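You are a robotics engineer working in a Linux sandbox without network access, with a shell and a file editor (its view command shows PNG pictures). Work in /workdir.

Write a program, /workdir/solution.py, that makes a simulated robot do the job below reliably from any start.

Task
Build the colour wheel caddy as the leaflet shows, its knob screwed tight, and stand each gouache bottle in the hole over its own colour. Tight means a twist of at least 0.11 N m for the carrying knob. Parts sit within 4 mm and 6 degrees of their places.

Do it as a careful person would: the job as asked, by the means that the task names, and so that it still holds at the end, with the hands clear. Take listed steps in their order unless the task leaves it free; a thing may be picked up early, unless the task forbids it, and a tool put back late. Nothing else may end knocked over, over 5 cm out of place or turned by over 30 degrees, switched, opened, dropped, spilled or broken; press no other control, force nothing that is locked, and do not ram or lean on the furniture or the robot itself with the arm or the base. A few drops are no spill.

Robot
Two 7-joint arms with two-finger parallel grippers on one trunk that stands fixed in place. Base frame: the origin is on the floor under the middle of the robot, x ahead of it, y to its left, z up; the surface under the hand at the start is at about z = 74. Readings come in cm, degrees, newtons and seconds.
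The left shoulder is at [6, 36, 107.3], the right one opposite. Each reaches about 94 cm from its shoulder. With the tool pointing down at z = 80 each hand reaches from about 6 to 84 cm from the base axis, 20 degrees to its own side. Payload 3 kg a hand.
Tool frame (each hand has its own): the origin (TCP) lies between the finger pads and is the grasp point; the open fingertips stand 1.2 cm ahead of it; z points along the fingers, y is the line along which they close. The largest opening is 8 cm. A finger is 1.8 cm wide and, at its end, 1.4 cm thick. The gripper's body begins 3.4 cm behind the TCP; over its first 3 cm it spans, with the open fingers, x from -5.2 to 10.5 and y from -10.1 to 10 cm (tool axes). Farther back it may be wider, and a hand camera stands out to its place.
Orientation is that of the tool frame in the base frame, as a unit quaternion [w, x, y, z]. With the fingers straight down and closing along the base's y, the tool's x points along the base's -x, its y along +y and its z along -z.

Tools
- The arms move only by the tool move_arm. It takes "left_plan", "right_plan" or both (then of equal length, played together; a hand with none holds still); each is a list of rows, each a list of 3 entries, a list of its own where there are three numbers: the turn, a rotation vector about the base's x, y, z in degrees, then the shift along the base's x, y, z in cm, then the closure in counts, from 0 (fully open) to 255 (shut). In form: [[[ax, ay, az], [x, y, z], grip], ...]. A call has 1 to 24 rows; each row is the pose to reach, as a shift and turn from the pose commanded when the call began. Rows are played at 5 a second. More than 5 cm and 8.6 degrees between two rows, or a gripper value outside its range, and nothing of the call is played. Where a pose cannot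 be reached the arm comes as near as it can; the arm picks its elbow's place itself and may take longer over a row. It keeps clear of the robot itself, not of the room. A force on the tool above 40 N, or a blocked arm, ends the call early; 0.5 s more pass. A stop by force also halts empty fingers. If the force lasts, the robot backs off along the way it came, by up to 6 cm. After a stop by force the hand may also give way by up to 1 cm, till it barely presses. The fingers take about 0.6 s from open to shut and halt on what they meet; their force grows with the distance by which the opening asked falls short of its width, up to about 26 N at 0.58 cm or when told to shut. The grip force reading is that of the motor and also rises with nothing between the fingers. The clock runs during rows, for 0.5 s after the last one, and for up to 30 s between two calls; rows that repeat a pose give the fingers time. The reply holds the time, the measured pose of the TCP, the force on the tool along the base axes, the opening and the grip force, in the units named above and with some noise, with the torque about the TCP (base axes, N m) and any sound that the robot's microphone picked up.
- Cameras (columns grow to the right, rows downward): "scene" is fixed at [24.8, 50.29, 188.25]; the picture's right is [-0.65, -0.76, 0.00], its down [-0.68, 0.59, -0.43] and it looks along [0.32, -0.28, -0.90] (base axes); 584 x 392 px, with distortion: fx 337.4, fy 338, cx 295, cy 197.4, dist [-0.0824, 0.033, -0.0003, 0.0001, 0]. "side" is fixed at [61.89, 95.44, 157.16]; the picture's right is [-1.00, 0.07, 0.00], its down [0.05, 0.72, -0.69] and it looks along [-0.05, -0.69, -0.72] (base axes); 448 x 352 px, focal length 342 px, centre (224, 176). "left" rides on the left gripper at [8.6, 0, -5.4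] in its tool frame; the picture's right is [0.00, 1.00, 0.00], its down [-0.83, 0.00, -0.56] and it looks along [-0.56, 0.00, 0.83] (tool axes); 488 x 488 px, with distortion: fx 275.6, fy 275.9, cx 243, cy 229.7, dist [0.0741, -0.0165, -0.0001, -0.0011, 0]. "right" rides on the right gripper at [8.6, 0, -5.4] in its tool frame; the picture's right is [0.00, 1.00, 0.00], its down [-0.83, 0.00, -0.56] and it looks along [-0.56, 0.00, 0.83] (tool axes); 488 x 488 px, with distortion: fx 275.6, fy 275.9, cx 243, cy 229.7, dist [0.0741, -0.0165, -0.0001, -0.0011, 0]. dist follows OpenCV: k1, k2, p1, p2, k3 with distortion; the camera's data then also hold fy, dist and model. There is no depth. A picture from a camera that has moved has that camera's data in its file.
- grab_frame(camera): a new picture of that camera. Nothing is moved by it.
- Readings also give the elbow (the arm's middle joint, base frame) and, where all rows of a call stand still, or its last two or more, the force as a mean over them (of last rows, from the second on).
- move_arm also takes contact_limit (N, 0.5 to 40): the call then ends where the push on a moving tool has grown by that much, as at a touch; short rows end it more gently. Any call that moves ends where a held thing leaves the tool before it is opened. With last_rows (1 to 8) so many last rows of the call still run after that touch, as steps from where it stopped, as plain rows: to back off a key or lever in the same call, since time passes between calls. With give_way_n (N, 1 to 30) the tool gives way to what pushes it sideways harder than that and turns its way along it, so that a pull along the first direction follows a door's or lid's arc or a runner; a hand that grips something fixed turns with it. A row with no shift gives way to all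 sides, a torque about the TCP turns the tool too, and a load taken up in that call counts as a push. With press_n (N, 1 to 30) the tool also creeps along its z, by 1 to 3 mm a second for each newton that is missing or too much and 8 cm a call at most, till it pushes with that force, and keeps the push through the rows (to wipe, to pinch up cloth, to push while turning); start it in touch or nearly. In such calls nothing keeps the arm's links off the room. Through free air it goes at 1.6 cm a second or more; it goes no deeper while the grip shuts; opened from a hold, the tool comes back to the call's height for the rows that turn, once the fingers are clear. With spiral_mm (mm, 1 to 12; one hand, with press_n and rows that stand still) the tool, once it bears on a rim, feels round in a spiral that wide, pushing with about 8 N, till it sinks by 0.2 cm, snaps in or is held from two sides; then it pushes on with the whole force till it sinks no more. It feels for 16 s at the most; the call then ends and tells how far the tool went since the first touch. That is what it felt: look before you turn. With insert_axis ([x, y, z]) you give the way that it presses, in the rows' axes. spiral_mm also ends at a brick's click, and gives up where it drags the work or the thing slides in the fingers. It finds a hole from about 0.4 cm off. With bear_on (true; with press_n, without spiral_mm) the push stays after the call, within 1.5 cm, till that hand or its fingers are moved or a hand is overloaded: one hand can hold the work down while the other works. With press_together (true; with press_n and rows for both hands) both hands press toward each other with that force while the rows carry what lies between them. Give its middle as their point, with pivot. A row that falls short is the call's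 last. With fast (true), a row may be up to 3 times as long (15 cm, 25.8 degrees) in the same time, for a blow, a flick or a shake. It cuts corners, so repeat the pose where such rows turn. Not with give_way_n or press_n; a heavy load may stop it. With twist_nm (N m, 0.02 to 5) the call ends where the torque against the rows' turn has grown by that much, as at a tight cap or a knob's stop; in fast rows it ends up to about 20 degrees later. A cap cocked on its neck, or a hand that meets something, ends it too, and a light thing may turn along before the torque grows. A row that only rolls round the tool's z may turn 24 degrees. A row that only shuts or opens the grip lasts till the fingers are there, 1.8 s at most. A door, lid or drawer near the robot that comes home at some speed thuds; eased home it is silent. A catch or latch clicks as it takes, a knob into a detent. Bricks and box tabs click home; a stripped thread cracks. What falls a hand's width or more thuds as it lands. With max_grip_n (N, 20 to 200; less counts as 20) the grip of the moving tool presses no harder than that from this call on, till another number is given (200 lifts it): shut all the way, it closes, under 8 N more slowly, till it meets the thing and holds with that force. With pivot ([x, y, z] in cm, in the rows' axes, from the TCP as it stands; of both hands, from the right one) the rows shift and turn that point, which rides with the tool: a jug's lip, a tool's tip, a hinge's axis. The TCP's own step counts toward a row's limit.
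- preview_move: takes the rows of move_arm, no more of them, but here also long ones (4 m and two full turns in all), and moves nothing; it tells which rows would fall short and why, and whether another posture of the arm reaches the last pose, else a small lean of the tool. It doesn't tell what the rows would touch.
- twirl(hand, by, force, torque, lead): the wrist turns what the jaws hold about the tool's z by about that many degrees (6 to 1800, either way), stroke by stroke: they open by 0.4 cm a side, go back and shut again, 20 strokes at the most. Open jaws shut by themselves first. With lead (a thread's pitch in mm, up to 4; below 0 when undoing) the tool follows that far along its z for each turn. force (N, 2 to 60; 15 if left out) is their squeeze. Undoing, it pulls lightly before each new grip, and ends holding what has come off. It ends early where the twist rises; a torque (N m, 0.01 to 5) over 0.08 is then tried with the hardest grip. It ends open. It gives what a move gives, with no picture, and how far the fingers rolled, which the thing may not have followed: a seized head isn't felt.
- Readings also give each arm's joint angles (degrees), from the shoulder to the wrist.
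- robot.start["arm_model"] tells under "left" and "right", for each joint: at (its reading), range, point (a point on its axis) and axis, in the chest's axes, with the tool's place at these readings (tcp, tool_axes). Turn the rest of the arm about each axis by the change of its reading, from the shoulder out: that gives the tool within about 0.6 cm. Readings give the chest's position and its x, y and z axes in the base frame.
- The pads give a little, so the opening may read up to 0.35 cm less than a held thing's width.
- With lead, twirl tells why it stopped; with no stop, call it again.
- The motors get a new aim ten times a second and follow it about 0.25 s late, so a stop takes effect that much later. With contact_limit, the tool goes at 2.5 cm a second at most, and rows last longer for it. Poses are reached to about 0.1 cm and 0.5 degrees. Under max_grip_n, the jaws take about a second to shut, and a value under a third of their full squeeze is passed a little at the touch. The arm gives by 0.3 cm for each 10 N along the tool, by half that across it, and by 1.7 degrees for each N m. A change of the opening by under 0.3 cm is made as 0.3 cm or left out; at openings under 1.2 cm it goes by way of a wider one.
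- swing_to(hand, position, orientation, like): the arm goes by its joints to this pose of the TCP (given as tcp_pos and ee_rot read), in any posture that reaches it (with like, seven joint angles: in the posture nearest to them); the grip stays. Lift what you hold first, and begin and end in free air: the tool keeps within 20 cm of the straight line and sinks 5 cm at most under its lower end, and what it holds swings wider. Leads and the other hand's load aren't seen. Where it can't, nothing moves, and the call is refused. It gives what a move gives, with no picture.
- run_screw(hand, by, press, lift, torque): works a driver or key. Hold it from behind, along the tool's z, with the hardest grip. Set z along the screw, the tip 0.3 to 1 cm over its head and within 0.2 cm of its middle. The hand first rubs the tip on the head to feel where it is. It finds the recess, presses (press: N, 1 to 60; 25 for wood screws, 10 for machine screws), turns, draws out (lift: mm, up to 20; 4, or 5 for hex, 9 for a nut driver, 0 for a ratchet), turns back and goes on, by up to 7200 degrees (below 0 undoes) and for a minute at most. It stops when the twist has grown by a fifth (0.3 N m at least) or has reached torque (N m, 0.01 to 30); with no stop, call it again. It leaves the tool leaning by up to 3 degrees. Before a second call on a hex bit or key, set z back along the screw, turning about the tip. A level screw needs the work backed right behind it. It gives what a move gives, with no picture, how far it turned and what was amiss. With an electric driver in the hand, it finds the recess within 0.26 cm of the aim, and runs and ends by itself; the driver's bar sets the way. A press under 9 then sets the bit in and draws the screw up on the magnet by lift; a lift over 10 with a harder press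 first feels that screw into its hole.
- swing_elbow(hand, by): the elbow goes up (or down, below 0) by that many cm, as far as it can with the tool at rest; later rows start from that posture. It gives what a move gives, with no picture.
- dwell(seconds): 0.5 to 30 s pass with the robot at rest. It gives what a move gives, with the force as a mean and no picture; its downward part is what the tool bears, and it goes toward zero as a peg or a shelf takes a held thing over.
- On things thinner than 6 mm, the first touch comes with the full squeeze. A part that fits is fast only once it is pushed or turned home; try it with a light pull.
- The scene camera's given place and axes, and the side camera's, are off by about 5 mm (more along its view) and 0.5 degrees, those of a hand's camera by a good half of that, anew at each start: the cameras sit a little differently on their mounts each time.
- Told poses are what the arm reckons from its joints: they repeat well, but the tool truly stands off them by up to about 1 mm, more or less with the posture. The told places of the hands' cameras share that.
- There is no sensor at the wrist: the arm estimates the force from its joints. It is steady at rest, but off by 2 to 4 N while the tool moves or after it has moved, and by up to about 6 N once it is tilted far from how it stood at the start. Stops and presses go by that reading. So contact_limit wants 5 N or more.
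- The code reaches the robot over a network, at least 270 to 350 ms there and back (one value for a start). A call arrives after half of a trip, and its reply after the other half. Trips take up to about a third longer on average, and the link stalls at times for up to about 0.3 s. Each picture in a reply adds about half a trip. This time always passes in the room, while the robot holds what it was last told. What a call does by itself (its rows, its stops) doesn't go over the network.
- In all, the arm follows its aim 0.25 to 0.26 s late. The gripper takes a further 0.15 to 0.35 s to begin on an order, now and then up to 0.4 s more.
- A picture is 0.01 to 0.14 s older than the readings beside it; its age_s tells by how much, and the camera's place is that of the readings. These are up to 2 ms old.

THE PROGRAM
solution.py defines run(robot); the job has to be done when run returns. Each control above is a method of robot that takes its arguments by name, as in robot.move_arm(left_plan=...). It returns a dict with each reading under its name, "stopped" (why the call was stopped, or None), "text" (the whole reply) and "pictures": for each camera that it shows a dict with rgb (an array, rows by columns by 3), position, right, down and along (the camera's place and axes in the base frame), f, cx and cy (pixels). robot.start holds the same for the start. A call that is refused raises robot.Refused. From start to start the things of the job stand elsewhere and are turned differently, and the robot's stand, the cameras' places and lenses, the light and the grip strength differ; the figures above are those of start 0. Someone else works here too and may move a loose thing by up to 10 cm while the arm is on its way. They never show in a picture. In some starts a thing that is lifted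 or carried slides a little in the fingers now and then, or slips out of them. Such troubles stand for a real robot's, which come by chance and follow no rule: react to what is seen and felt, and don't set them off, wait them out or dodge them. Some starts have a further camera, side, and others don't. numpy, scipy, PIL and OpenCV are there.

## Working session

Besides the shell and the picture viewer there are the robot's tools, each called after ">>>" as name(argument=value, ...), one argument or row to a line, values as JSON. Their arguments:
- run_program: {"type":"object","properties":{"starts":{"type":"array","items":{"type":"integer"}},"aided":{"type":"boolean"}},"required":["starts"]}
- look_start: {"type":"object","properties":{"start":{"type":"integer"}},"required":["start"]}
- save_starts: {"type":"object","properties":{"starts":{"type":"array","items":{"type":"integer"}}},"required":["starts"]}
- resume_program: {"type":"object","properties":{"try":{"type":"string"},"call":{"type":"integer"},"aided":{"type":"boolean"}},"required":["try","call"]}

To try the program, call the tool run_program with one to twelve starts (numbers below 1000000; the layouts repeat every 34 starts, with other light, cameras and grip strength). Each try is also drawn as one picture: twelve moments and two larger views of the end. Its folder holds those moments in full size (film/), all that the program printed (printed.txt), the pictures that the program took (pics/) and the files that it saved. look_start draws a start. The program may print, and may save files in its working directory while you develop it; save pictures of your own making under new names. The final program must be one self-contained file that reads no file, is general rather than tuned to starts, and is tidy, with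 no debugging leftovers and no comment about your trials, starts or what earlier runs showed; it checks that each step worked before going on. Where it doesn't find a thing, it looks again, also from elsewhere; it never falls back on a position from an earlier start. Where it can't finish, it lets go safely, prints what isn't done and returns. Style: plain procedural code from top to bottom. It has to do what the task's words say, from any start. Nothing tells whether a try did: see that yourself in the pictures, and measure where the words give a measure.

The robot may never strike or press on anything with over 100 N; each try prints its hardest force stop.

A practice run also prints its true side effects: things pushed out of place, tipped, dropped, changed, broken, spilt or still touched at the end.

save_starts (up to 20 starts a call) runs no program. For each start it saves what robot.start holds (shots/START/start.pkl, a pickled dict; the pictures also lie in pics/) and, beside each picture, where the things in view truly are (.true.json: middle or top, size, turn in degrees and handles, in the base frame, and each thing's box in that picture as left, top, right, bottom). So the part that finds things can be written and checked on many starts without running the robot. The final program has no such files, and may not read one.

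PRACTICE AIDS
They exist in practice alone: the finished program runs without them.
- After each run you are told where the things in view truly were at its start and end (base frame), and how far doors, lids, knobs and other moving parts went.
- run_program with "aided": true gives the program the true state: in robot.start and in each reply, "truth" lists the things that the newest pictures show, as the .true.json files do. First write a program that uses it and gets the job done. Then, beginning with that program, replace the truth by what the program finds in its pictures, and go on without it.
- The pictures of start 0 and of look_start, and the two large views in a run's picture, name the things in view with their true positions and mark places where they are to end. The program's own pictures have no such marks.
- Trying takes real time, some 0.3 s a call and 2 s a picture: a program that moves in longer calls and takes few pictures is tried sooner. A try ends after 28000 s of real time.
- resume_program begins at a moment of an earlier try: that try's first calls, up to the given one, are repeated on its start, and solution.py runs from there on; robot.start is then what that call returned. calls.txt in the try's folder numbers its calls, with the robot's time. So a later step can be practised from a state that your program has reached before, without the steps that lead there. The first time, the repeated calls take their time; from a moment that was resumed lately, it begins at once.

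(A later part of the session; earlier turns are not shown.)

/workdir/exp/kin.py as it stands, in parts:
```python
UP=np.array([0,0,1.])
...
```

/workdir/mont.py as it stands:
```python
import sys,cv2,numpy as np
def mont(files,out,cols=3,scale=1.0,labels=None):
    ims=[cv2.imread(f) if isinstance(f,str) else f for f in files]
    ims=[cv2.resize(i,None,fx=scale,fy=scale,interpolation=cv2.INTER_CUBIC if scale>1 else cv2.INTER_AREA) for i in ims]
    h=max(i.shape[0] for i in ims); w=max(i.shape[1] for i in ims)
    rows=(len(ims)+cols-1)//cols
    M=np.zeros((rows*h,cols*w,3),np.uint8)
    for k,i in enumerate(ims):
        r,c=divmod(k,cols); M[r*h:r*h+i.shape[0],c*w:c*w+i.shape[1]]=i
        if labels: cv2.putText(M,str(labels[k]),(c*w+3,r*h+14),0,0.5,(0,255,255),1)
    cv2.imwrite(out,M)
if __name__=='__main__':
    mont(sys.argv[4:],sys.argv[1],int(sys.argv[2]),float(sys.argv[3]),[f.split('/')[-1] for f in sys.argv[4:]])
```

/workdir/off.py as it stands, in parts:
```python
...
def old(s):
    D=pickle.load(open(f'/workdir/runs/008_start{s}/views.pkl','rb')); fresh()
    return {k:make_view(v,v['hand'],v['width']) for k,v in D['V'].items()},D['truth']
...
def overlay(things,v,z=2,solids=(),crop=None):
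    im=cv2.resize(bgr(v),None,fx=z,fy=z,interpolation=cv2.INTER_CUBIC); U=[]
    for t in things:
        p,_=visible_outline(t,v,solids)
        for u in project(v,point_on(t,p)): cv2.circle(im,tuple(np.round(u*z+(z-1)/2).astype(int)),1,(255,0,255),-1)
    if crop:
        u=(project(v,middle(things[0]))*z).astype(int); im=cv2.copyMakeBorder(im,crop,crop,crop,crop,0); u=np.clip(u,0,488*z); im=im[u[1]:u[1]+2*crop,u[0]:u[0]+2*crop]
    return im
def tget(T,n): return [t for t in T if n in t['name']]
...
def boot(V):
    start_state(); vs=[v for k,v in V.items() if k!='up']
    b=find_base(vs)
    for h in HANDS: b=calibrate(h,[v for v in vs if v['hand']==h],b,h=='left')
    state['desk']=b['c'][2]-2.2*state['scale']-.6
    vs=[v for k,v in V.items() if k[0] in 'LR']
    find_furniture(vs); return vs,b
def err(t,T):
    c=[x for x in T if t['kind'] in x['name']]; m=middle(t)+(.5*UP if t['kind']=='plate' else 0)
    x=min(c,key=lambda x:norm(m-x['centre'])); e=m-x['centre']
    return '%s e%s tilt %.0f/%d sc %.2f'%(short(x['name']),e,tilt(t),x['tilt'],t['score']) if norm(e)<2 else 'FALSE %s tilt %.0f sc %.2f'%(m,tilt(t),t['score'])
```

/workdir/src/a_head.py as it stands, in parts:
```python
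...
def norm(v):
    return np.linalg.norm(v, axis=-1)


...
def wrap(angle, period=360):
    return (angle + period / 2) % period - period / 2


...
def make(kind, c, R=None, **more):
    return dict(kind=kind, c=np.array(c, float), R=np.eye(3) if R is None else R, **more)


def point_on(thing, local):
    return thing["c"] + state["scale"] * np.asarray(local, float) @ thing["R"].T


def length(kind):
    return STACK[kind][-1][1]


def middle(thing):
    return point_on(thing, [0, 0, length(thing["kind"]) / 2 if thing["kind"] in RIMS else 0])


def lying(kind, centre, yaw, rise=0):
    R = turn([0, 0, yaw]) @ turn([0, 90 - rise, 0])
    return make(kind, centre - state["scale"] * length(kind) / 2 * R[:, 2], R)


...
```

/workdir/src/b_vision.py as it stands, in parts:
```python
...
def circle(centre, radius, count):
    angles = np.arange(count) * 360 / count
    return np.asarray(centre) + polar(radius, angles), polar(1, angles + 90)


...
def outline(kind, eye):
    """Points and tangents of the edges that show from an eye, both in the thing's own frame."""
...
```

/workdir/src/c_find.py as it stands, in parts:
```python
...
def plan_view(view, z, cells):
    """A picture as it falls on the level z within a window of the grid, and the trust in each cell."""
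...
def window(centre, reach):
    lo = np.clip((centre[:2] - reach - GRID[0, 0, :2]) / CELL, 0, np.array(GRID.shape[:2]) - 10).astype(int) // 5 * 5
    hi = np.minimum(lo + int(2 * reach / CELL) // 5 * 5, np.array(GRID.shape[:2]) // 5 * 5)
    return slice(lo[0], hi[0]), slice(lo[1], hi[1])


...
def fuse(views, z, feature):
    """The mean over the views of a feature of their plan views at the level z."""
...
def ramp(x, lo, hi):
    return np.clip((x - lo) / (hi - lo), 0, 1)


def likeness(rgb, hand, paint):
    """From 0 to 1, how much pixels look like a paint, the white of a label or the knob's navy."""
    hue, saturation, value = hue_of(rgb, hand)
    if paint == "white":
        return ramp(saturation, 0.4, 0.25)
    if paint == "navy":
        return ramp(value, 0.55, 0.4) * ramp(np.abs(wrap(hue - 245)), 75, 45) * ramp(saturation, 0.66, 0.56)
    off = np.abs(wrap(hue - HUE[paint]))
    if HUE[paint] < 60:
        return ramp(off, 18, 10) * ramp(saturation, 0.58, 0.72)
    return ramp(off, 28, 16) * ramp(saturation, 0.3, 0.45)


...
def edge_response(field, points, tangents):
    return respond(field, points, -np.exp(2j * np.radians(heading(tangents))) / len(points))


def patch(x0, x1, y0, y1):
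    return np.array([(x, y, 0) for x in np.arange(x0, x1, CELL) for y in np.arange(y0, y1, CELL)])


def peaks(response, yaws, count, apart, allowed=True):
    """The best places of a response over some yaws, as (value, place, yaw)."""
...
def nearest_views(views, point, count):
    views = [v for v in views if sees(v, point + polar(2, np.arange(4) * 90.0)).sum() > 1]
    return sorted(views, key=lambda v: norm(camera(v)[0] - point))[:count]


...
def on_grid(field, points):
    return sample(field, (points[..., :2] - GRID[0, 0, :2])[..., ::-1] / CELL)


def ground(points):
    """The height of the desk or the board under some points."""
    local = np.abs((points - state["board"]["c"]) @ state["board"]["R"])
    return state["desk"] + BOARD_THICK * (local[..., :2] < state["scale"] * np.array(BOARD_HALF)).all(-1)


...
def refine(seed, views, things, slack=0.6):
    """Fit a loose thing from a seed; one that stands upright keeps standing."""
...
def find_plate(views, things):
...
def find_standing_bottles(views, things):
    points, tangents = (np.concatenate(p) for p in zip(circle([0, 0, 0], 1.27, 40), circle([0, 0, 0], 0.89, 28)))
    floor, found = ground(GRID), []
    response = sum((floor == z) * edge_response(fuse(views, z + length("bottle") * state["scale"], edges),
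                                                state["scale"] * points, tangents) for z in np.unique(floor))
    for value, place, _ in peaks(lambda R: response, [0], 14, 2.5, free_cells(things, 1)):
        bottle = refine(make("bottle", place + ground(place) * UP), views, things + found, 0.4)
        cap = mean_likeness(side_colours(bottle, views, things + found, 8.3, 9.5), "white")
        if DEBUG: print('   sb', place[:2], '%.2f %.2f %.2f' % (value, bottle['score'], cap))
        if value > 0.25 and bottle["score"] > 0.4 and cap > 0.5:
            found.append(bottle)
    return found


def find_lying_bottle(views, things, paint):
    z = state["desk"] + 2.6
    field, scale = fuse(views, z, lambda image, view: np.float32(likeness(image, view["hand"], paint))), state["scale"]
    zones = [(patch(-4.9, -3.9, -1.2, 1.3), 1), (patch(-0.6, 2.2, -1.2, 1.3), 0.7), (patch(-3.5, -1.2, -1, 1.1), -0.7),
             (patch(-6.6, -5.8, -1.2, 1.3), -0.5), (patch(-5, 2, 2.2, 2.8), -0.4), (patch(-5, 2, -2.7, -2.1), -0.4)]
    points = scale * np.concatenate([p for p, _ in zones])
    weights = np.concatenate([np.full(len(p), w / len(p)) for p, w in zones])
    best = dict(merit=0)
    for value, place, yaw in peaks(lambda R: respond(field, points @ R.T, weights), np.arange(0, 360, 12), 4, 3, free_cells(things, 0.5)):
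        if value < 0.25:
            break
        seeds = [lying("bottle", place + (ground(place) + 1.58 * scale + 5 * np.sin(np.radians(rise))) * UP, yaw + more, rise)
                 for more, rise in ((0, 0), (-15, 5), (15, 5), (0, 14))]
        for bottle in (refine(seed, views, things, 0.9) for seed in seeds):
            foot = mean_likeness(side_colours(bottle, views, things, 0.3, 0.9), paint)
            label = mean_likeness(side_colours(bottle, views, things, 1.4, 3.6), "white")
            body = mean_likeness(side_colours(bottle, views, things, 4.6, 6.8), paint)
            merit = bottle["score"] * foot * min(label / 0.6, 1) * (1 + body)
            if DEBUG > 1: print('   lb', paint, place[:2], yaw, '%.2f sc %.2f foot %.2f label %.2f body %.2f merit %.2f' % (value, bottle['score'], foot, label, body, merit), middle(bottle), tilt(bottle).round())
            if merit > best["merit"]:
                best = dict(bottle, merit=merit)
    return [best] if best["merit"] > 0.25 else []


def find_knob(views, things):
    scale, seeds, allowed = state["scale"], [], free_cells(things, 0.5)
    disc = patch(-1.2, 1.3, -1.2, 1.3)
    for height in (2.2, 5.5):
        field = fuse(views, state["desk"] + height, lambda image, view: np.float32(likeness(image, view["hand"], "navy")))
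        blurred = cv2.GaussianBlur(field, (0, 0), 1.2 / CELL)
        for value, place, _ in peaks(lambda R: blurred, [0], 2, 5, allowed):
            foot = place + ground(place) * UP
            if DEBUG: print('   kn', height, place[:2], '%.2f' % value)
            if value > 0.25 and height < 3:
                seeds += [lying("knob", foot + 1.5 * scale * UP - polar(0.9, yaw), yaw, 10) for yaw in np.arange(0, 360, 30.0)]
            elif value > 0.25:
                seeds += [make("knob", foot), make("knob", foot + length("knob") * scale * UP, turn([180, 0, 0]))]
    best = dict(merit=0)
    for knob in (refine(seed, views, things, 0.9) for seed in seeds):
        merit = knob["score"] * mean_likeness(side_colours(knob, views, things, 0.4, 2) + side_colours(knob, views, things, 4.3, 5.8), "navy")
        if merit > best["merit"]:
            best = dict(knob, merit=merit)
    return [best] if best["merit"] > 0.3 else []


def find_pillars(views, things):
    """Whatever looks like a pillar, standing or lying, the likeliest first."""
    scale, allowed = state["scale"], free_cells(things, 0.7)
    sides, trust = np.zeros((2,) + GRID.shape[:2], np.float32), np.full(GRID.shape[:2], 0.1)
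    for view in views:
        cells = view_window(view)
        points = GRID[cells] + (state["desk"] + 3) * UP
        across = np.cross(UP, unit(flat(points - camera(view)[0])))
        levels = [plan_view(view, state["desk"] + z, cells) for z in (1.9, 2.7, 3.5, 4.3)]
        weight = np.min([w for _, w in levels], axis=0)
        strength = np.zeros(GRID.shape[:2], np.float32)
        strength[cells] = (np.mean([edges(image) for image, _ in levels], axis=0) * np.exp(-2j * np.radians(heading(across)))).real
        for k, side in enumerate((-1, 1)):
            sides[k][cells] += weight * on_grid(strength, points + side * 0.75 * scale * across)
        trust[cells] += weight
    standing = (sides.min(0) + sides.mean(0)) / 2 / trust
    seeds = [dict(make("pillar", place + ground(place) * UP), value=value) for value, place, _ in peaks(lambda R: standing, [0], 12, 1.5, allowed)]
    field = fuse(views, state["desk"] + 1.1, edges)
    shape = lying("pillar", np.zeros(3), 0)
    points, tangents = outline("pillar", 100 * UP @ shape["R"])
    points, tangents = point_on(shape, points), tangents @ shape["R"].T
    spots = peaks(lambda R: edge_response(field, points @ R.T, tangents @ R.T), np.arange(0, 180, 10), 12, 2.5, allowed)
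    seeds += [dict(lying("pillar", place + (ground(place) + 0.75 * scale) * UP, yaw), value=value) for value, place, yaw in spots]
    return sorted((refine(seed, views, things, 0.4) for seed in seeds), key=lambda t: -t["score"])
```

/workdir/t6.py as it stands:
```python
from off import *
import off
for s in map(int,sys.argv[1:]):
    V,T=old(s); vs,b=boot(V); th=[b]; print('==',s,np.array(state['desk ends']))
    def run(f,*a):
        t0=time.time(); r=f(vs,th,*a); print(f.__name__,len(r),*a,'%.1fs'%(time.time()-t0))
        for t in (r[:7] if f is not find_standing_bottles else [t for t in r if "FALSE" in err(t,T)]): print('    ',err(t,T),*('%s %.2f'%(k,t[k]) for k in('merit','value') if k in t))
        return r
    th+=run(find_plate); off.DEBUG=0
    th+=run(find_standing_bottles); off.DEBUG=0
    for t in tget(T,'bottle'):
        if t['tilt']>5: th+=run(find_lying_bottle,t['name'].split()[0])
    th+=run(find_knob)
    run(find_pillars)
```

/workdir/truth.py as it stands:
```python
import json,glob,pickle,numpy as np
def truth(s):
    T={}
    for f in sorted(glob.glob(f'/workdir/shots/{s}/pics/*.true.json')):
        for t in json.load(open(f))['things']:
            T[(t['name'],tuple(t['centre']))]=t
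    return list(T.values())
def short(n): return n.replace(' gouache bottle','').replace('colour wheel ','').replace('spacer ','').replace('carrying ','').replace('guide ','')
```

```bash
cd /workdir; sed -i 's/^    seeds = \[dict(make("pillar", place + ground/    state["dbg"] = standing\n&/' src/c_find.py; cat > t7.py <<'E'
from off import *
ims=[]
for s in (0,19,7):
    V,T=old(s); vs,b=boot(V); th=[b]; find_pillars(vs,th); M=state['dbg']
    for t in tget(T,'pillar'):
        c=np.array(t['centre']); w=window(c,6); im=cv2.resize(np.clip(M[w]*300,0,255).astype(np.uint8),None,fx=4,fy=4,interpolation=0); im=np.repeat(im[...,None],3,2)
        ij=(c[:2]-GRID[w][0,0,:2])/CELL*4+2; cv2.circle(im,(int(ij[1]),int(ij[0])),3,(0,0,255),-1); ims.append(im)
        p=make('pillar',c-2.8*state['scale']*UP); f=refine(p,vs,th,.4); print(s,err(f,T),on_grid(np.float32(M),c[None]))
        nv=nearest_views(vs,c,3)
        ims+=[overlay([f],v,3,crop=120) for v in (nv+nv+nv)[:3]]
mont(ims,'v/a.png',8,1)
E
python3 t7.py
```

```text
0 pillar e[-0.02 -0.03 -0.01] tilt 0/0 sc 0.80 [0.49]
0 pillar e[-0.08  0.01  0.02] tilt 0/0 sc 0.85 [0.63]
0 pillar e[0.   0.02 0.  ] tilt 0/0 sc 0.82 [0.67]
0 pillar e[ 0.04  0.11 -0.02] tilt 0/90 sc 0.25 [0.29]
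19 pillar e[-0.13 -0.05 -0.02] tilt 0/0 sc 0.71 [0.4]
19 pillar e[-0.04 -0.06 -0.11] tilt 0/0 sc 0.58 [0.28]
19 pillar e[-0.12 -0.06 -0.02] tilt 0/0 sc 0.70 [0.35]
19 pillar e[-0.05 -0.08 -0.12] tilt 0/0 sc 0.61 [0.36]
7 pillar e[-0.02  0.   -0.01] tilt 0/0 sc 0.83 [0.41]
7 pillar e[-0.02  0.04 -0.05] tilt 0/0 sc 0.78 [0.54]
7 pillar e[-0.03 -0.01 -0.03] tilt 0/0 sc 0.83 [0.46]
7 pillar e[ 0.    0.04 -0.04] tilt 0/0 sc 0.87 [0.56]
```

View /workdir/v/a.png

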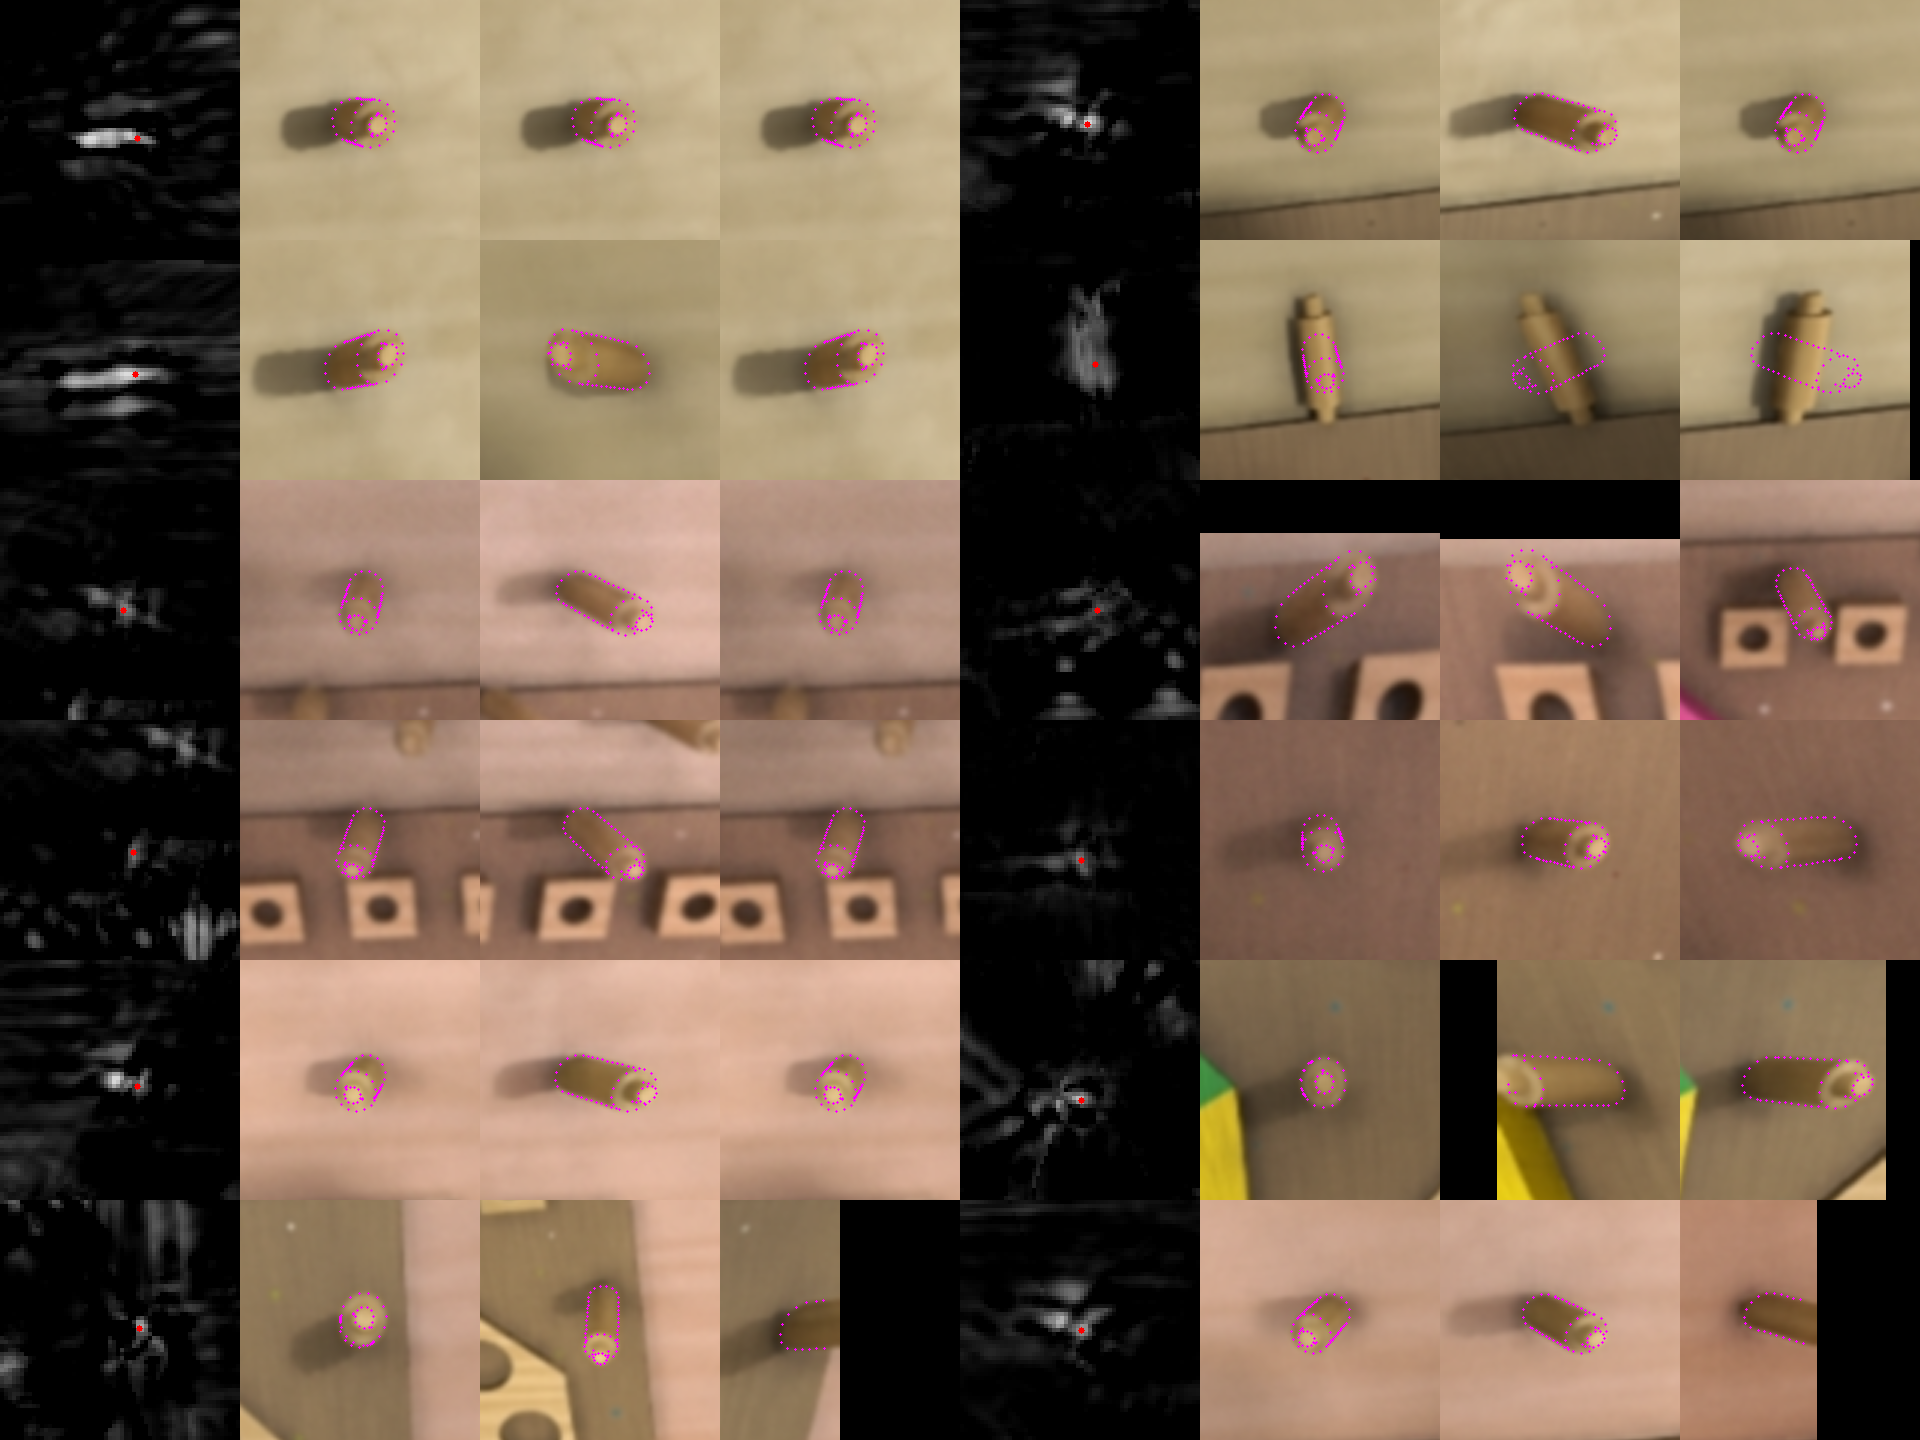

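```bash
cd /workdir; python3 - <<'E'
s=open('src/c_find.py').read()
s=s.replace('''    if paint == "navy":''','''    if paint == "wood":
        return ramp(np.abs(wrap(hue - 34)), 24, 16) * ramp(saturation, 0.18, 0.28) * ramp(saturation, 0.9, 0.8)
    if paint == "navy":''')
s=s.replace('''def patch(x0''','''def paint_field(views, z, paint):
    return fuse(views, z, lambda image, view: np.float32(likeness(image, view["hand"], paint)))


def ring_response(views, height, radii):
    """How well rings of these radii show at a height over the desk or the board."""
    points, tangents = (np.concatenate(p) for p in zip(*(circle([0, 0, 0], r * state["scale"], 32) for r in radii)))
    floor = ground(GRID)
    return sum((floor == z) * edge_response(fuse(views, z + height * state["scale"], edges), points, tangents)
               for z in np.unique(floor))


def patch(x0''')
s=s.replace('''    points, tangents = (np.concatenate(p) for p in zip(circle([0, 0, 0], 1.27, 40), circle([0, 0, 0], 0.89, 28)))
    floor, found = ground(GRID), []
    response = sum((floor == z) * edge_response(fuse(views, z + length("bottle") * state["scale"], edges),
                                                state["scale"] * points, tangents) for z in np.unique(floor))
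''','''    response, found = ring_response(views, length("bottle"), (1.27, 0.89)), []
''')
s=s.replace('''    z = state["desk"] + 2.6
    field, scale = fuse(views, z, lambda image, view: np.float32(likeness(image, view["hand"], paint))), state["scale"]
''','''    field, scale = paint_field(views, state["desk"] + 2.6, paint), state["scale"]
''')
s=s.replace('''        field = fuse(views, state["desk"] + height, lambda image, view: np.float32(likeness(image, view["hand"], "navy")))
        blurred = cv2.GaussianBlur(field, (0, 0), 1.2 / CELL)
''','''        blurred = cv2.GaussianBlur(paint_field(views, state["desk"] + height, "navy"), (0, 0), 1.2 / CELL)
''').replace("    disc = patch(-1.2, 1.3, -1.2, 1.3)\n","")
i=s.index('    standing = (sides.min(0)')
s=s[:i]+'''    wood = [cv2.GaussianBlur(paint_field(views, state["desk"] + z, "wood"), (0, 0), 2) for z in (4.9, 1.2)]
    cues = [sides.mean(0) / trust, ring_response(views, 4.8, [0.75]), ring_response(views, 5.6, [0.33])]
    standing = np.cbrt(np.prod(np.maximum(cues, 0), axis=0)) * wood[0]
    state["dbg"] = standing
    seeds = [dict(make("pillar", place + ground(place) * UP), value=value) for value, place, _ in peaks(lambda R: standing, [0], 16, 0.8, allowed)]
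    field = fuse(views, state["desk"] + 1.1, edges)
    shape = lying("pillar", np.zeros(3), 0)
    points, tangents = outline("pillar", 100 * UP @ shape["R"])
    points, tangents = point_on(shape, points), tangents @ shape["R"].T
    spots = peaks(lambda R: edge_response(field, points @ R.T, tangents @ R.T) * wood[1], np.arange(0, 180, 10), 20, 1, allowed)
    seeds += [dict(lying("pillar", place + (ground(place) + 0.75 * scale) * UP, yaw), value=value) for value, place, yaw in spots]
    found = []
    for pillar in sorted((refine(seed, views, things, 0.4) for seed in seeds), key=lambda t: -t["score"]):
        if all(norm(middle(pillar) - middle(other)) > 2.5 for other in found):
            found.append(pillar)
    return found

'''
open('src/c_find.py','w').write(s)
E
sed -i 's/^    def run(f,\*a):/&\n        if f is not find_pillars: return f(vs,th,*a)/' t6.py; python3 t6.py 0 7 11 16 19 28
```

```text
== 0 [-65.    74.75]
find_pillars 15 1.8s
     pillar e[-0.08  0.01  0.02] tilt 0/0 sc 0.84 value 0.29
     pillar e[0.   0.02 0.  ] tilt 0/0 sc 0.81 value 0.35
     pillar e[-0.02 -0.02 -0.03] tilt 0/0 sc 0.80 value 0.21
     FALSE [48.62 47.4  75.25] tilt 90 sc 0.43 value 0.23
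     pillar e[ 0.02  0.01 -0.16] tilt 89/90 sc 0.42 value 0.28
     FALSE [47.76 51.1  75.29] tilt 92 sc 0.40 value 0.22
     FALSE [49.41 40.27 75.25] tilt 91 sc 0.38 value 0.21
== 7 [-65.25  61.25]
find_pillars 21 1.9s
     pillar e[ 0.    0.05 -0.06] tilt 0/0 sc 0.87 value 0.33
     pillar e[-0.02  0.01 -0.03] tilt 0/0 sc 0.83 value 0.29
     pillar e[-0.03 -0.01 -0.04] tilt 0/0 sc 0.83 value 0.59
     pillar e[-0.02  0.04 -0.05] tilt 0/0 sc 0.78 value 0.55
     FALSE [ 69.64 -52.95  74.56] tilt 91 sc 0.39 value 0.26
     FALSE [50.21 36.45 77.27] tilt 0 sc 0.36 value 0.18
     FALSE [50.62 32.9  77.14] tilt 0 sc 0.35 value 0.16
== 11 [-74.75  61.25]
find_pillars 17 2.2s
     pillar e[-0.03 -0.09  0.11] tilt 0/0 sc 0.86 value 0.30
     pillar e[ 0.01 -0.12  0.05] tilt 0/0 sc 0.82 value 0.30
     pillar e[ 0.01 -0.04  0.01] tilt 0/0 sc 0.73 value 0.28
     pillar e[-0.   -0.14 -0.03] tilt 89/90 sc 0.67 value 0.26
     FALSE [51.89 15.6  75.27] tilt 93 sc 0.39 value 0.24
     FALSE [50.53 23.92 77.67] tilt 0 sc 0.36 value 0.19
     FALSE [53.07 21.39 75.18] tilt 87 sc 0.35 value 0.28
== 16 [-65.25  61.25]
find_pillars 20 2.2s
     pillar e[0.09 0.01 0.02] tilt 0/0 sc 0.80 value 0.34
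     pillar e[ 0.01  0.04 -0.04] tilt 0/0 sc 0.79 value 0.51
     pillar e[0.03 0.03 0.03] tilt 0/0 sc 0.79 value 0.27
     pillar e[ 0.   -0.   -0.07] tilt 0/0 sc 0.76 value 0.39
     FALSE [60.21 19.16 74.17] tilt 84 sc 0.43 value 0.24
     FALSE [61.52 32.19 74.59] tilt 85 sc 0.39 value 0.23
     FALSE [64.49 23.68 74.41] tilt 86 sc 0.36 value 0.22
== 19 [-65.25  74.75]
find_pillars 15 2.1s
     pillar e[-0.13 -0.04 -0.05] tilt 0/0 sc 0.70 value 0.23
     pillar e[-0.11 -0.06 -0.03] tilt 0/0 sc 0.70 value 0.45
     pillar e[-0.05 -0.08 -0.13] tilt 0/0 sc 0.61 value 0.49
     pillar e[-0.04 -0.06 -0.12] tilt 0/0 sc 0.57 value 0.31
     FALSE [54.16 32.71 74.49] tilt 86 sc 0.35 value 0.25
     FALSE [54.32 47.28 74.49] tilt 87 sc 0.33 value 0.23
     FALSE [53.33 44.42 76.39] tilt 0 sc 0.32 value 0.11
== 28 [-74.75  61.25]
find_pillars 17 2.0s
     pillar e[0.15 0.03 0.03] tilt 0/0 sc 0.76 value 0.25
     pillar e[ 0.06  0.03 -0.03] tilt 0/0 sc 0.75 value 0.34
     pillar e[0.12 0.07 0.  ] tilt 0/0 sc 0.75 value 0.33
     pillar e[0.13 0.02 0.09] tilt 0/0 sc 0.71 value 0.35
     FALSE [57.54 13.9  75.39] tilt 90 sc 0.37 value 0.24
     FALSE [58.23 20.09 75.17] tilt 86 sc 0.36 value 0.23
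     FALSE [56.81 24.04 74.98] tilt 91 sc 0.36 value 0.21
```

```bash
cd /workdir; cat >> off.py <<'E'
def allthings(s):
    V,T=old(s); vs,b=boot(V); th=[b]; th+=find_plate(vs,th); th+=find_standing_bottles(vs,th)
    for t in tget(T,'bottle'):
        if t['tilt']>5: th+=find_lying_bottle(vs,th,t['name'].split()[0])
    th+=find_knob(vs,th); th+=find_pillars(vs,th)[:4]
    return V,T,vs,th
E
cat > t8.py <<'E'
from off import *
ims=[];im2=[]
for s in (0,7,11,16,19,28):
    V,T,vs,th=allthings(s); B=state['board']
    pickle.dump((dict(state),th),open(f'v/th{s}.pkl','wb'))
    X,Y=np.meshgrid(np.arange(-17,-7,.04),np.arange(15,40,.04),indexing='ij')
    A=fuse([v for v in vs if v['hand']=='left'],B['c'][2]+1.2,lambda i,v:i)
    im=on_grid(A,point_on(B,np.stack([X,Y,0*X],-1))).astype(np.uint8)[:,:,::-1].copy(); im2.append(im)
    c=np.array(tget(T,'shirt')[0]['centre']); w=window(c,20); t0=time.time()
    vr=[v for v in vs if v['hand']=='right']; zs=np.arange(0.3,11,.75); cost=[]
    for z in zs:
        L=[plan_view(v,state['desk']+z,w) for v in vr]
        W=np.array([np.cbrt(x[1]) for x in L],np.float32); I=np.array([np.log(x[0]+12) for x in L])
        I-=np.array([cv2.GaussianBlur(i*k[...,None],(0,0),8)/(cv2.GaussianBlur(k,(0,0),8)[...,None]+1e-4) for i,k in zip(I,W)])
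        m=(I*W[...,None]).sum(0)/(W.sum(0)[...,None]+1e-4); d=(np.minimum(norm(I-m),.2)*W).sum(0)
        cost.append((cv2.GaussianBlur(d,(0,0),4)+.01)/(cv2.GaussianBlur(np.maximum(W.sum(0)-W.max(0),0),(0,0),4)+.1))
    cost=np.array(cost); k=(cost+ (zs>1)[:,None,None]*.012).argmin(0); H=zs[k]; print(time.time()-t0)
    ims+=[cv2.resize(fuse(vr,state['desk']+3,lambda i,v:i)[w].astype(np.uint8)[:,:,::-1],None,fx=1.6,fy=1.6),cv2.resize(cv2.applyColorMap((H*23).astype(np.uint8),cv2.COLORMAP_JET),None,fx=1.6,fy=1.6)]
mont(ims,'v/a.png',6,1); mont(im2,'v/b.png',3,1)
E
python3 t8.py
```

```text
0.25803494453430176
0.25553202629089355Traceback (most recent call last):
  File "/workdir/t8.py", line 9, in <module>
    c=np.array(tget(T,'shirt')[0]['centre']); w=window(c,20); t0=time.time()
               ~~~~~~~~~~~~~~~^^^
IndexError: list index out of range
```

View /workdir/v/a.png

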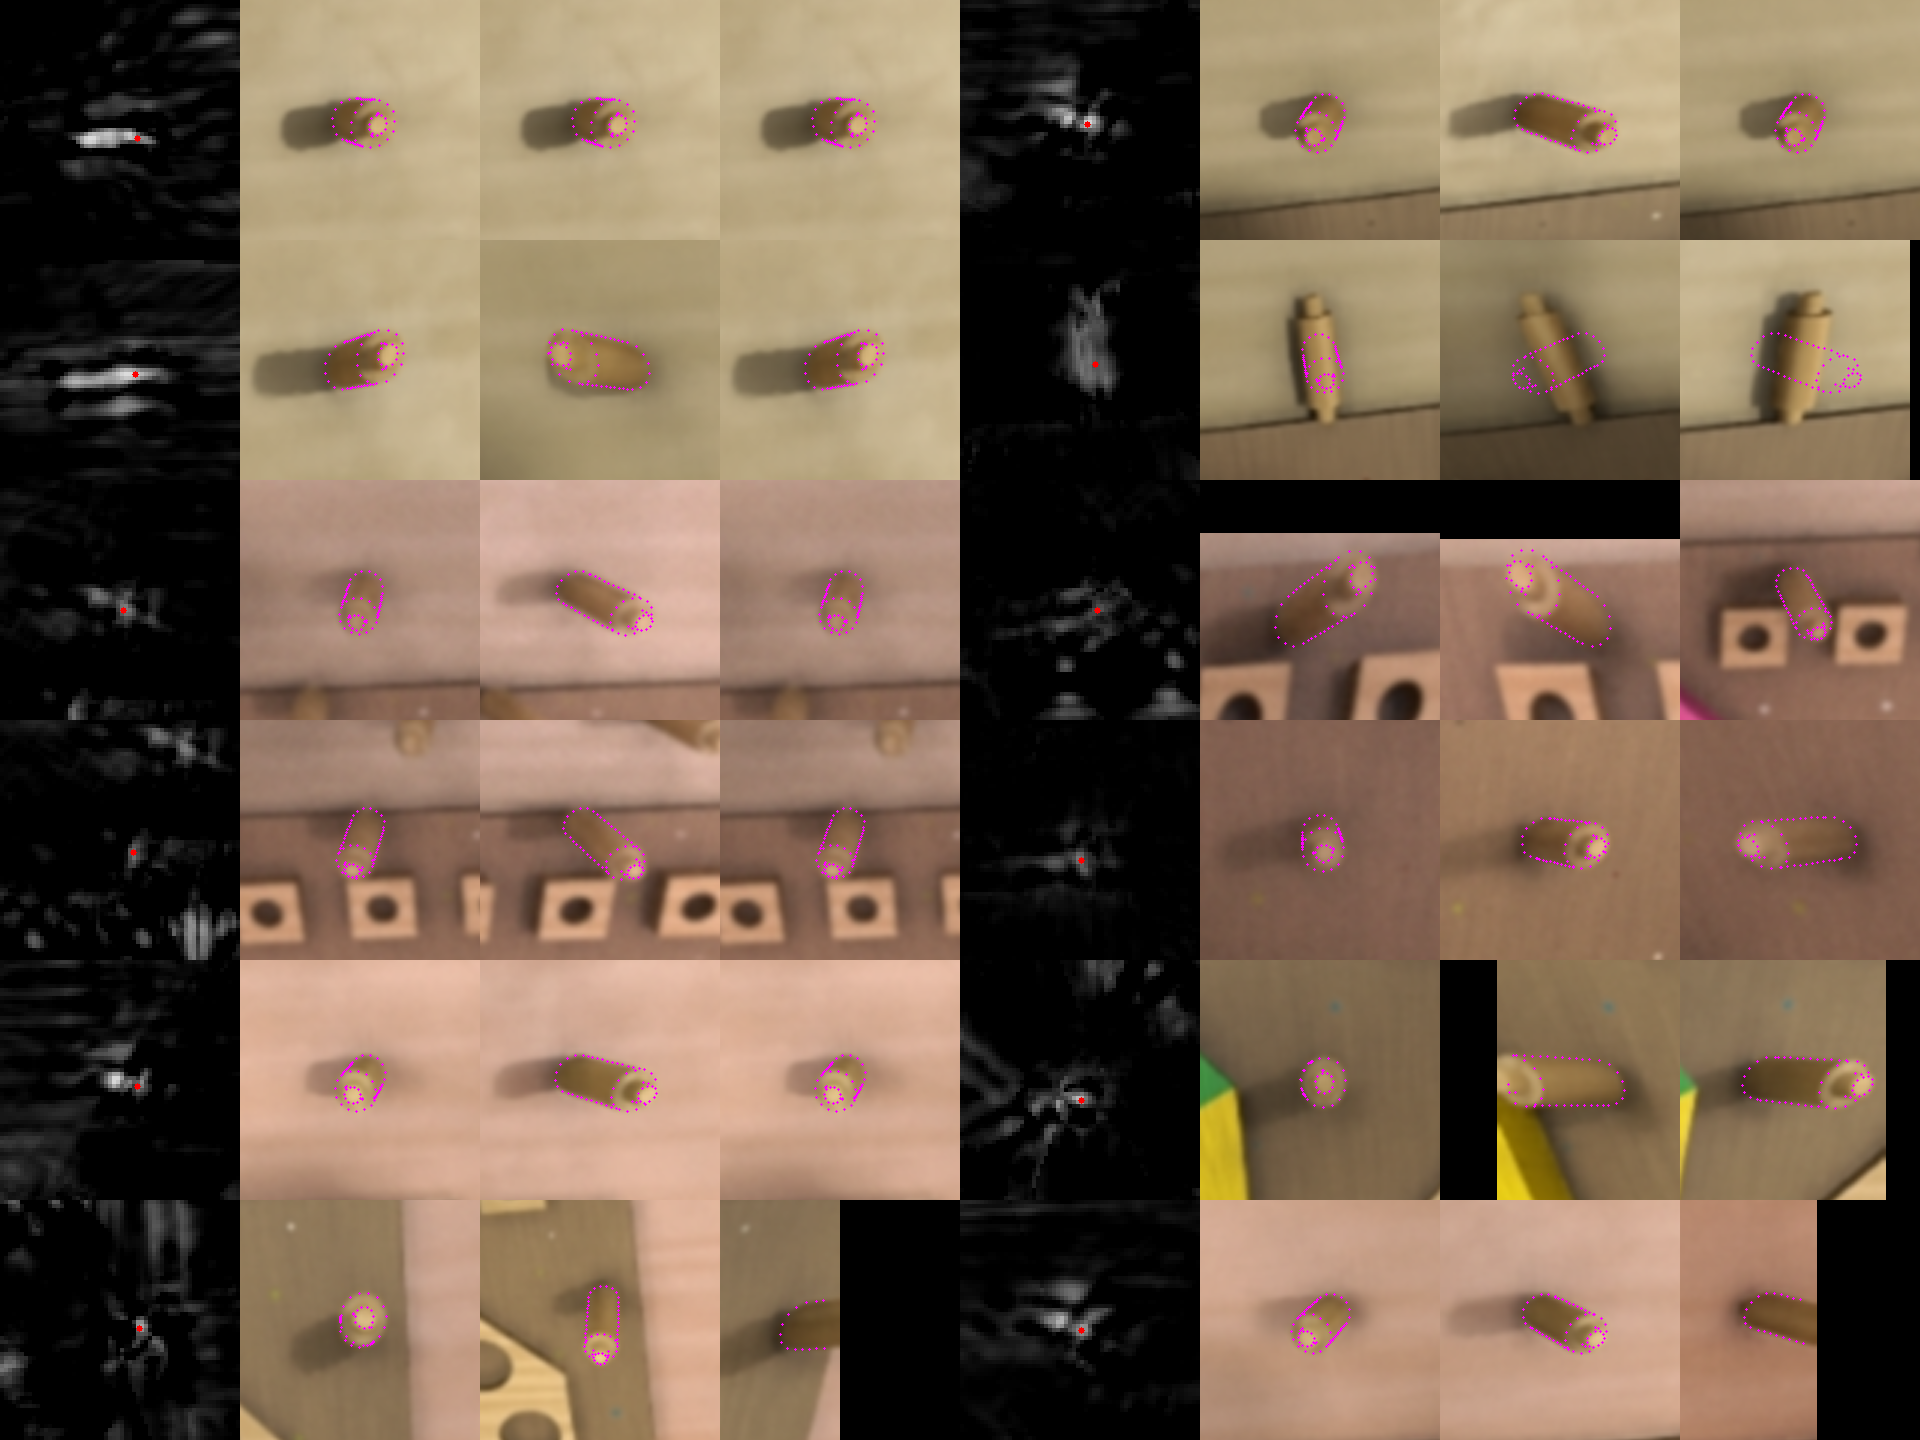

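View /workdir/v/b.png

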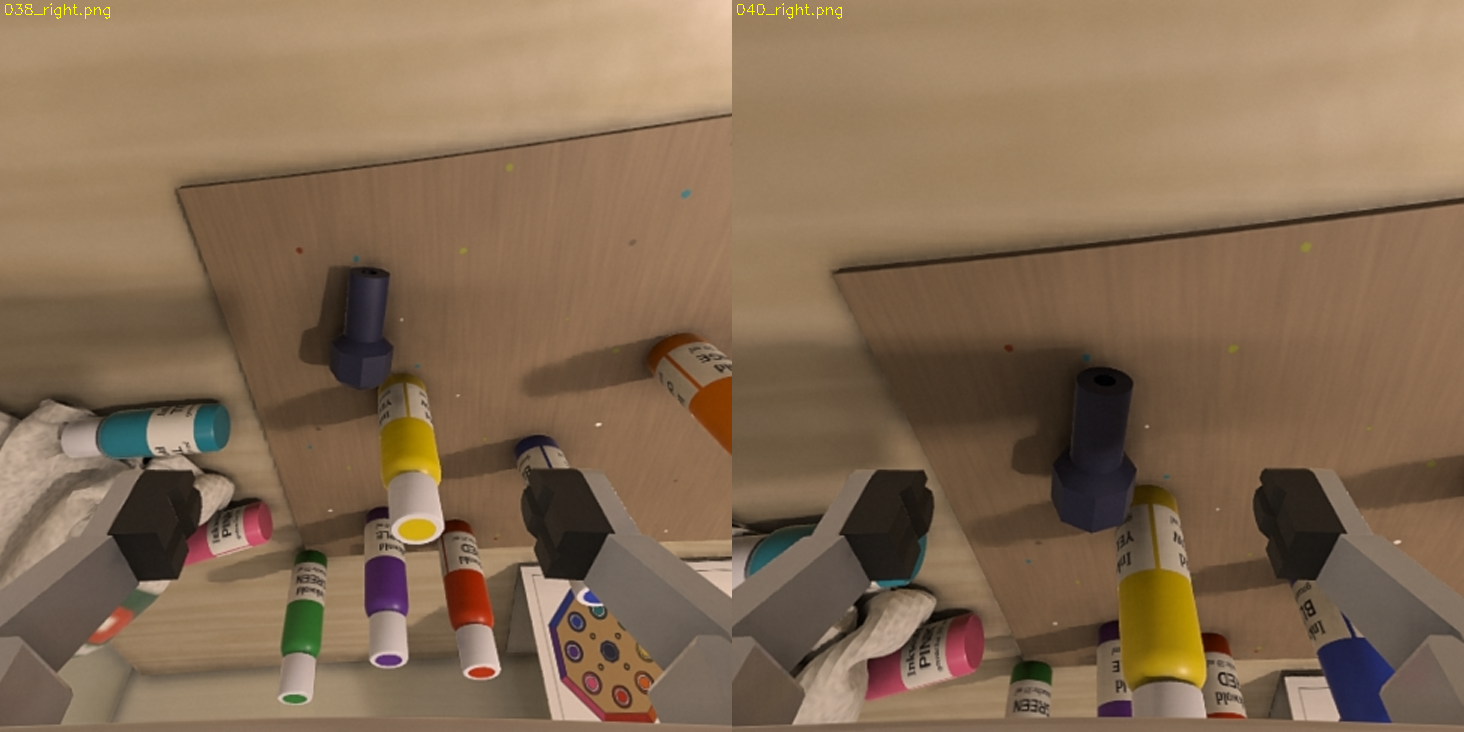

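```bash
cd /workdir; sed -i "s/c=np.array(tget(T,'shirt')\[0\]\['centre'\])/c=B['c']+B['R']@[5,-48,0]/" t8.py; python3 t8.py && python3 -c "
import cv2,numpy as np
a=cv2.imread('v/a.png');b=cv2.imread('v/b.png'); W=max(a.shape[1],b.shape[1])
cv2.imwrite('v/a.png',np.vstack([cv2.copyMakeBorder(x,0,0,0,W-x.shape[1],0) for x in(a,b)]))"
```

```text
0.2556891441345215
0.2552158832550049
0.2739379405975342
0.2620413303375244
0.24925994873046875
0.26259517669677734
```

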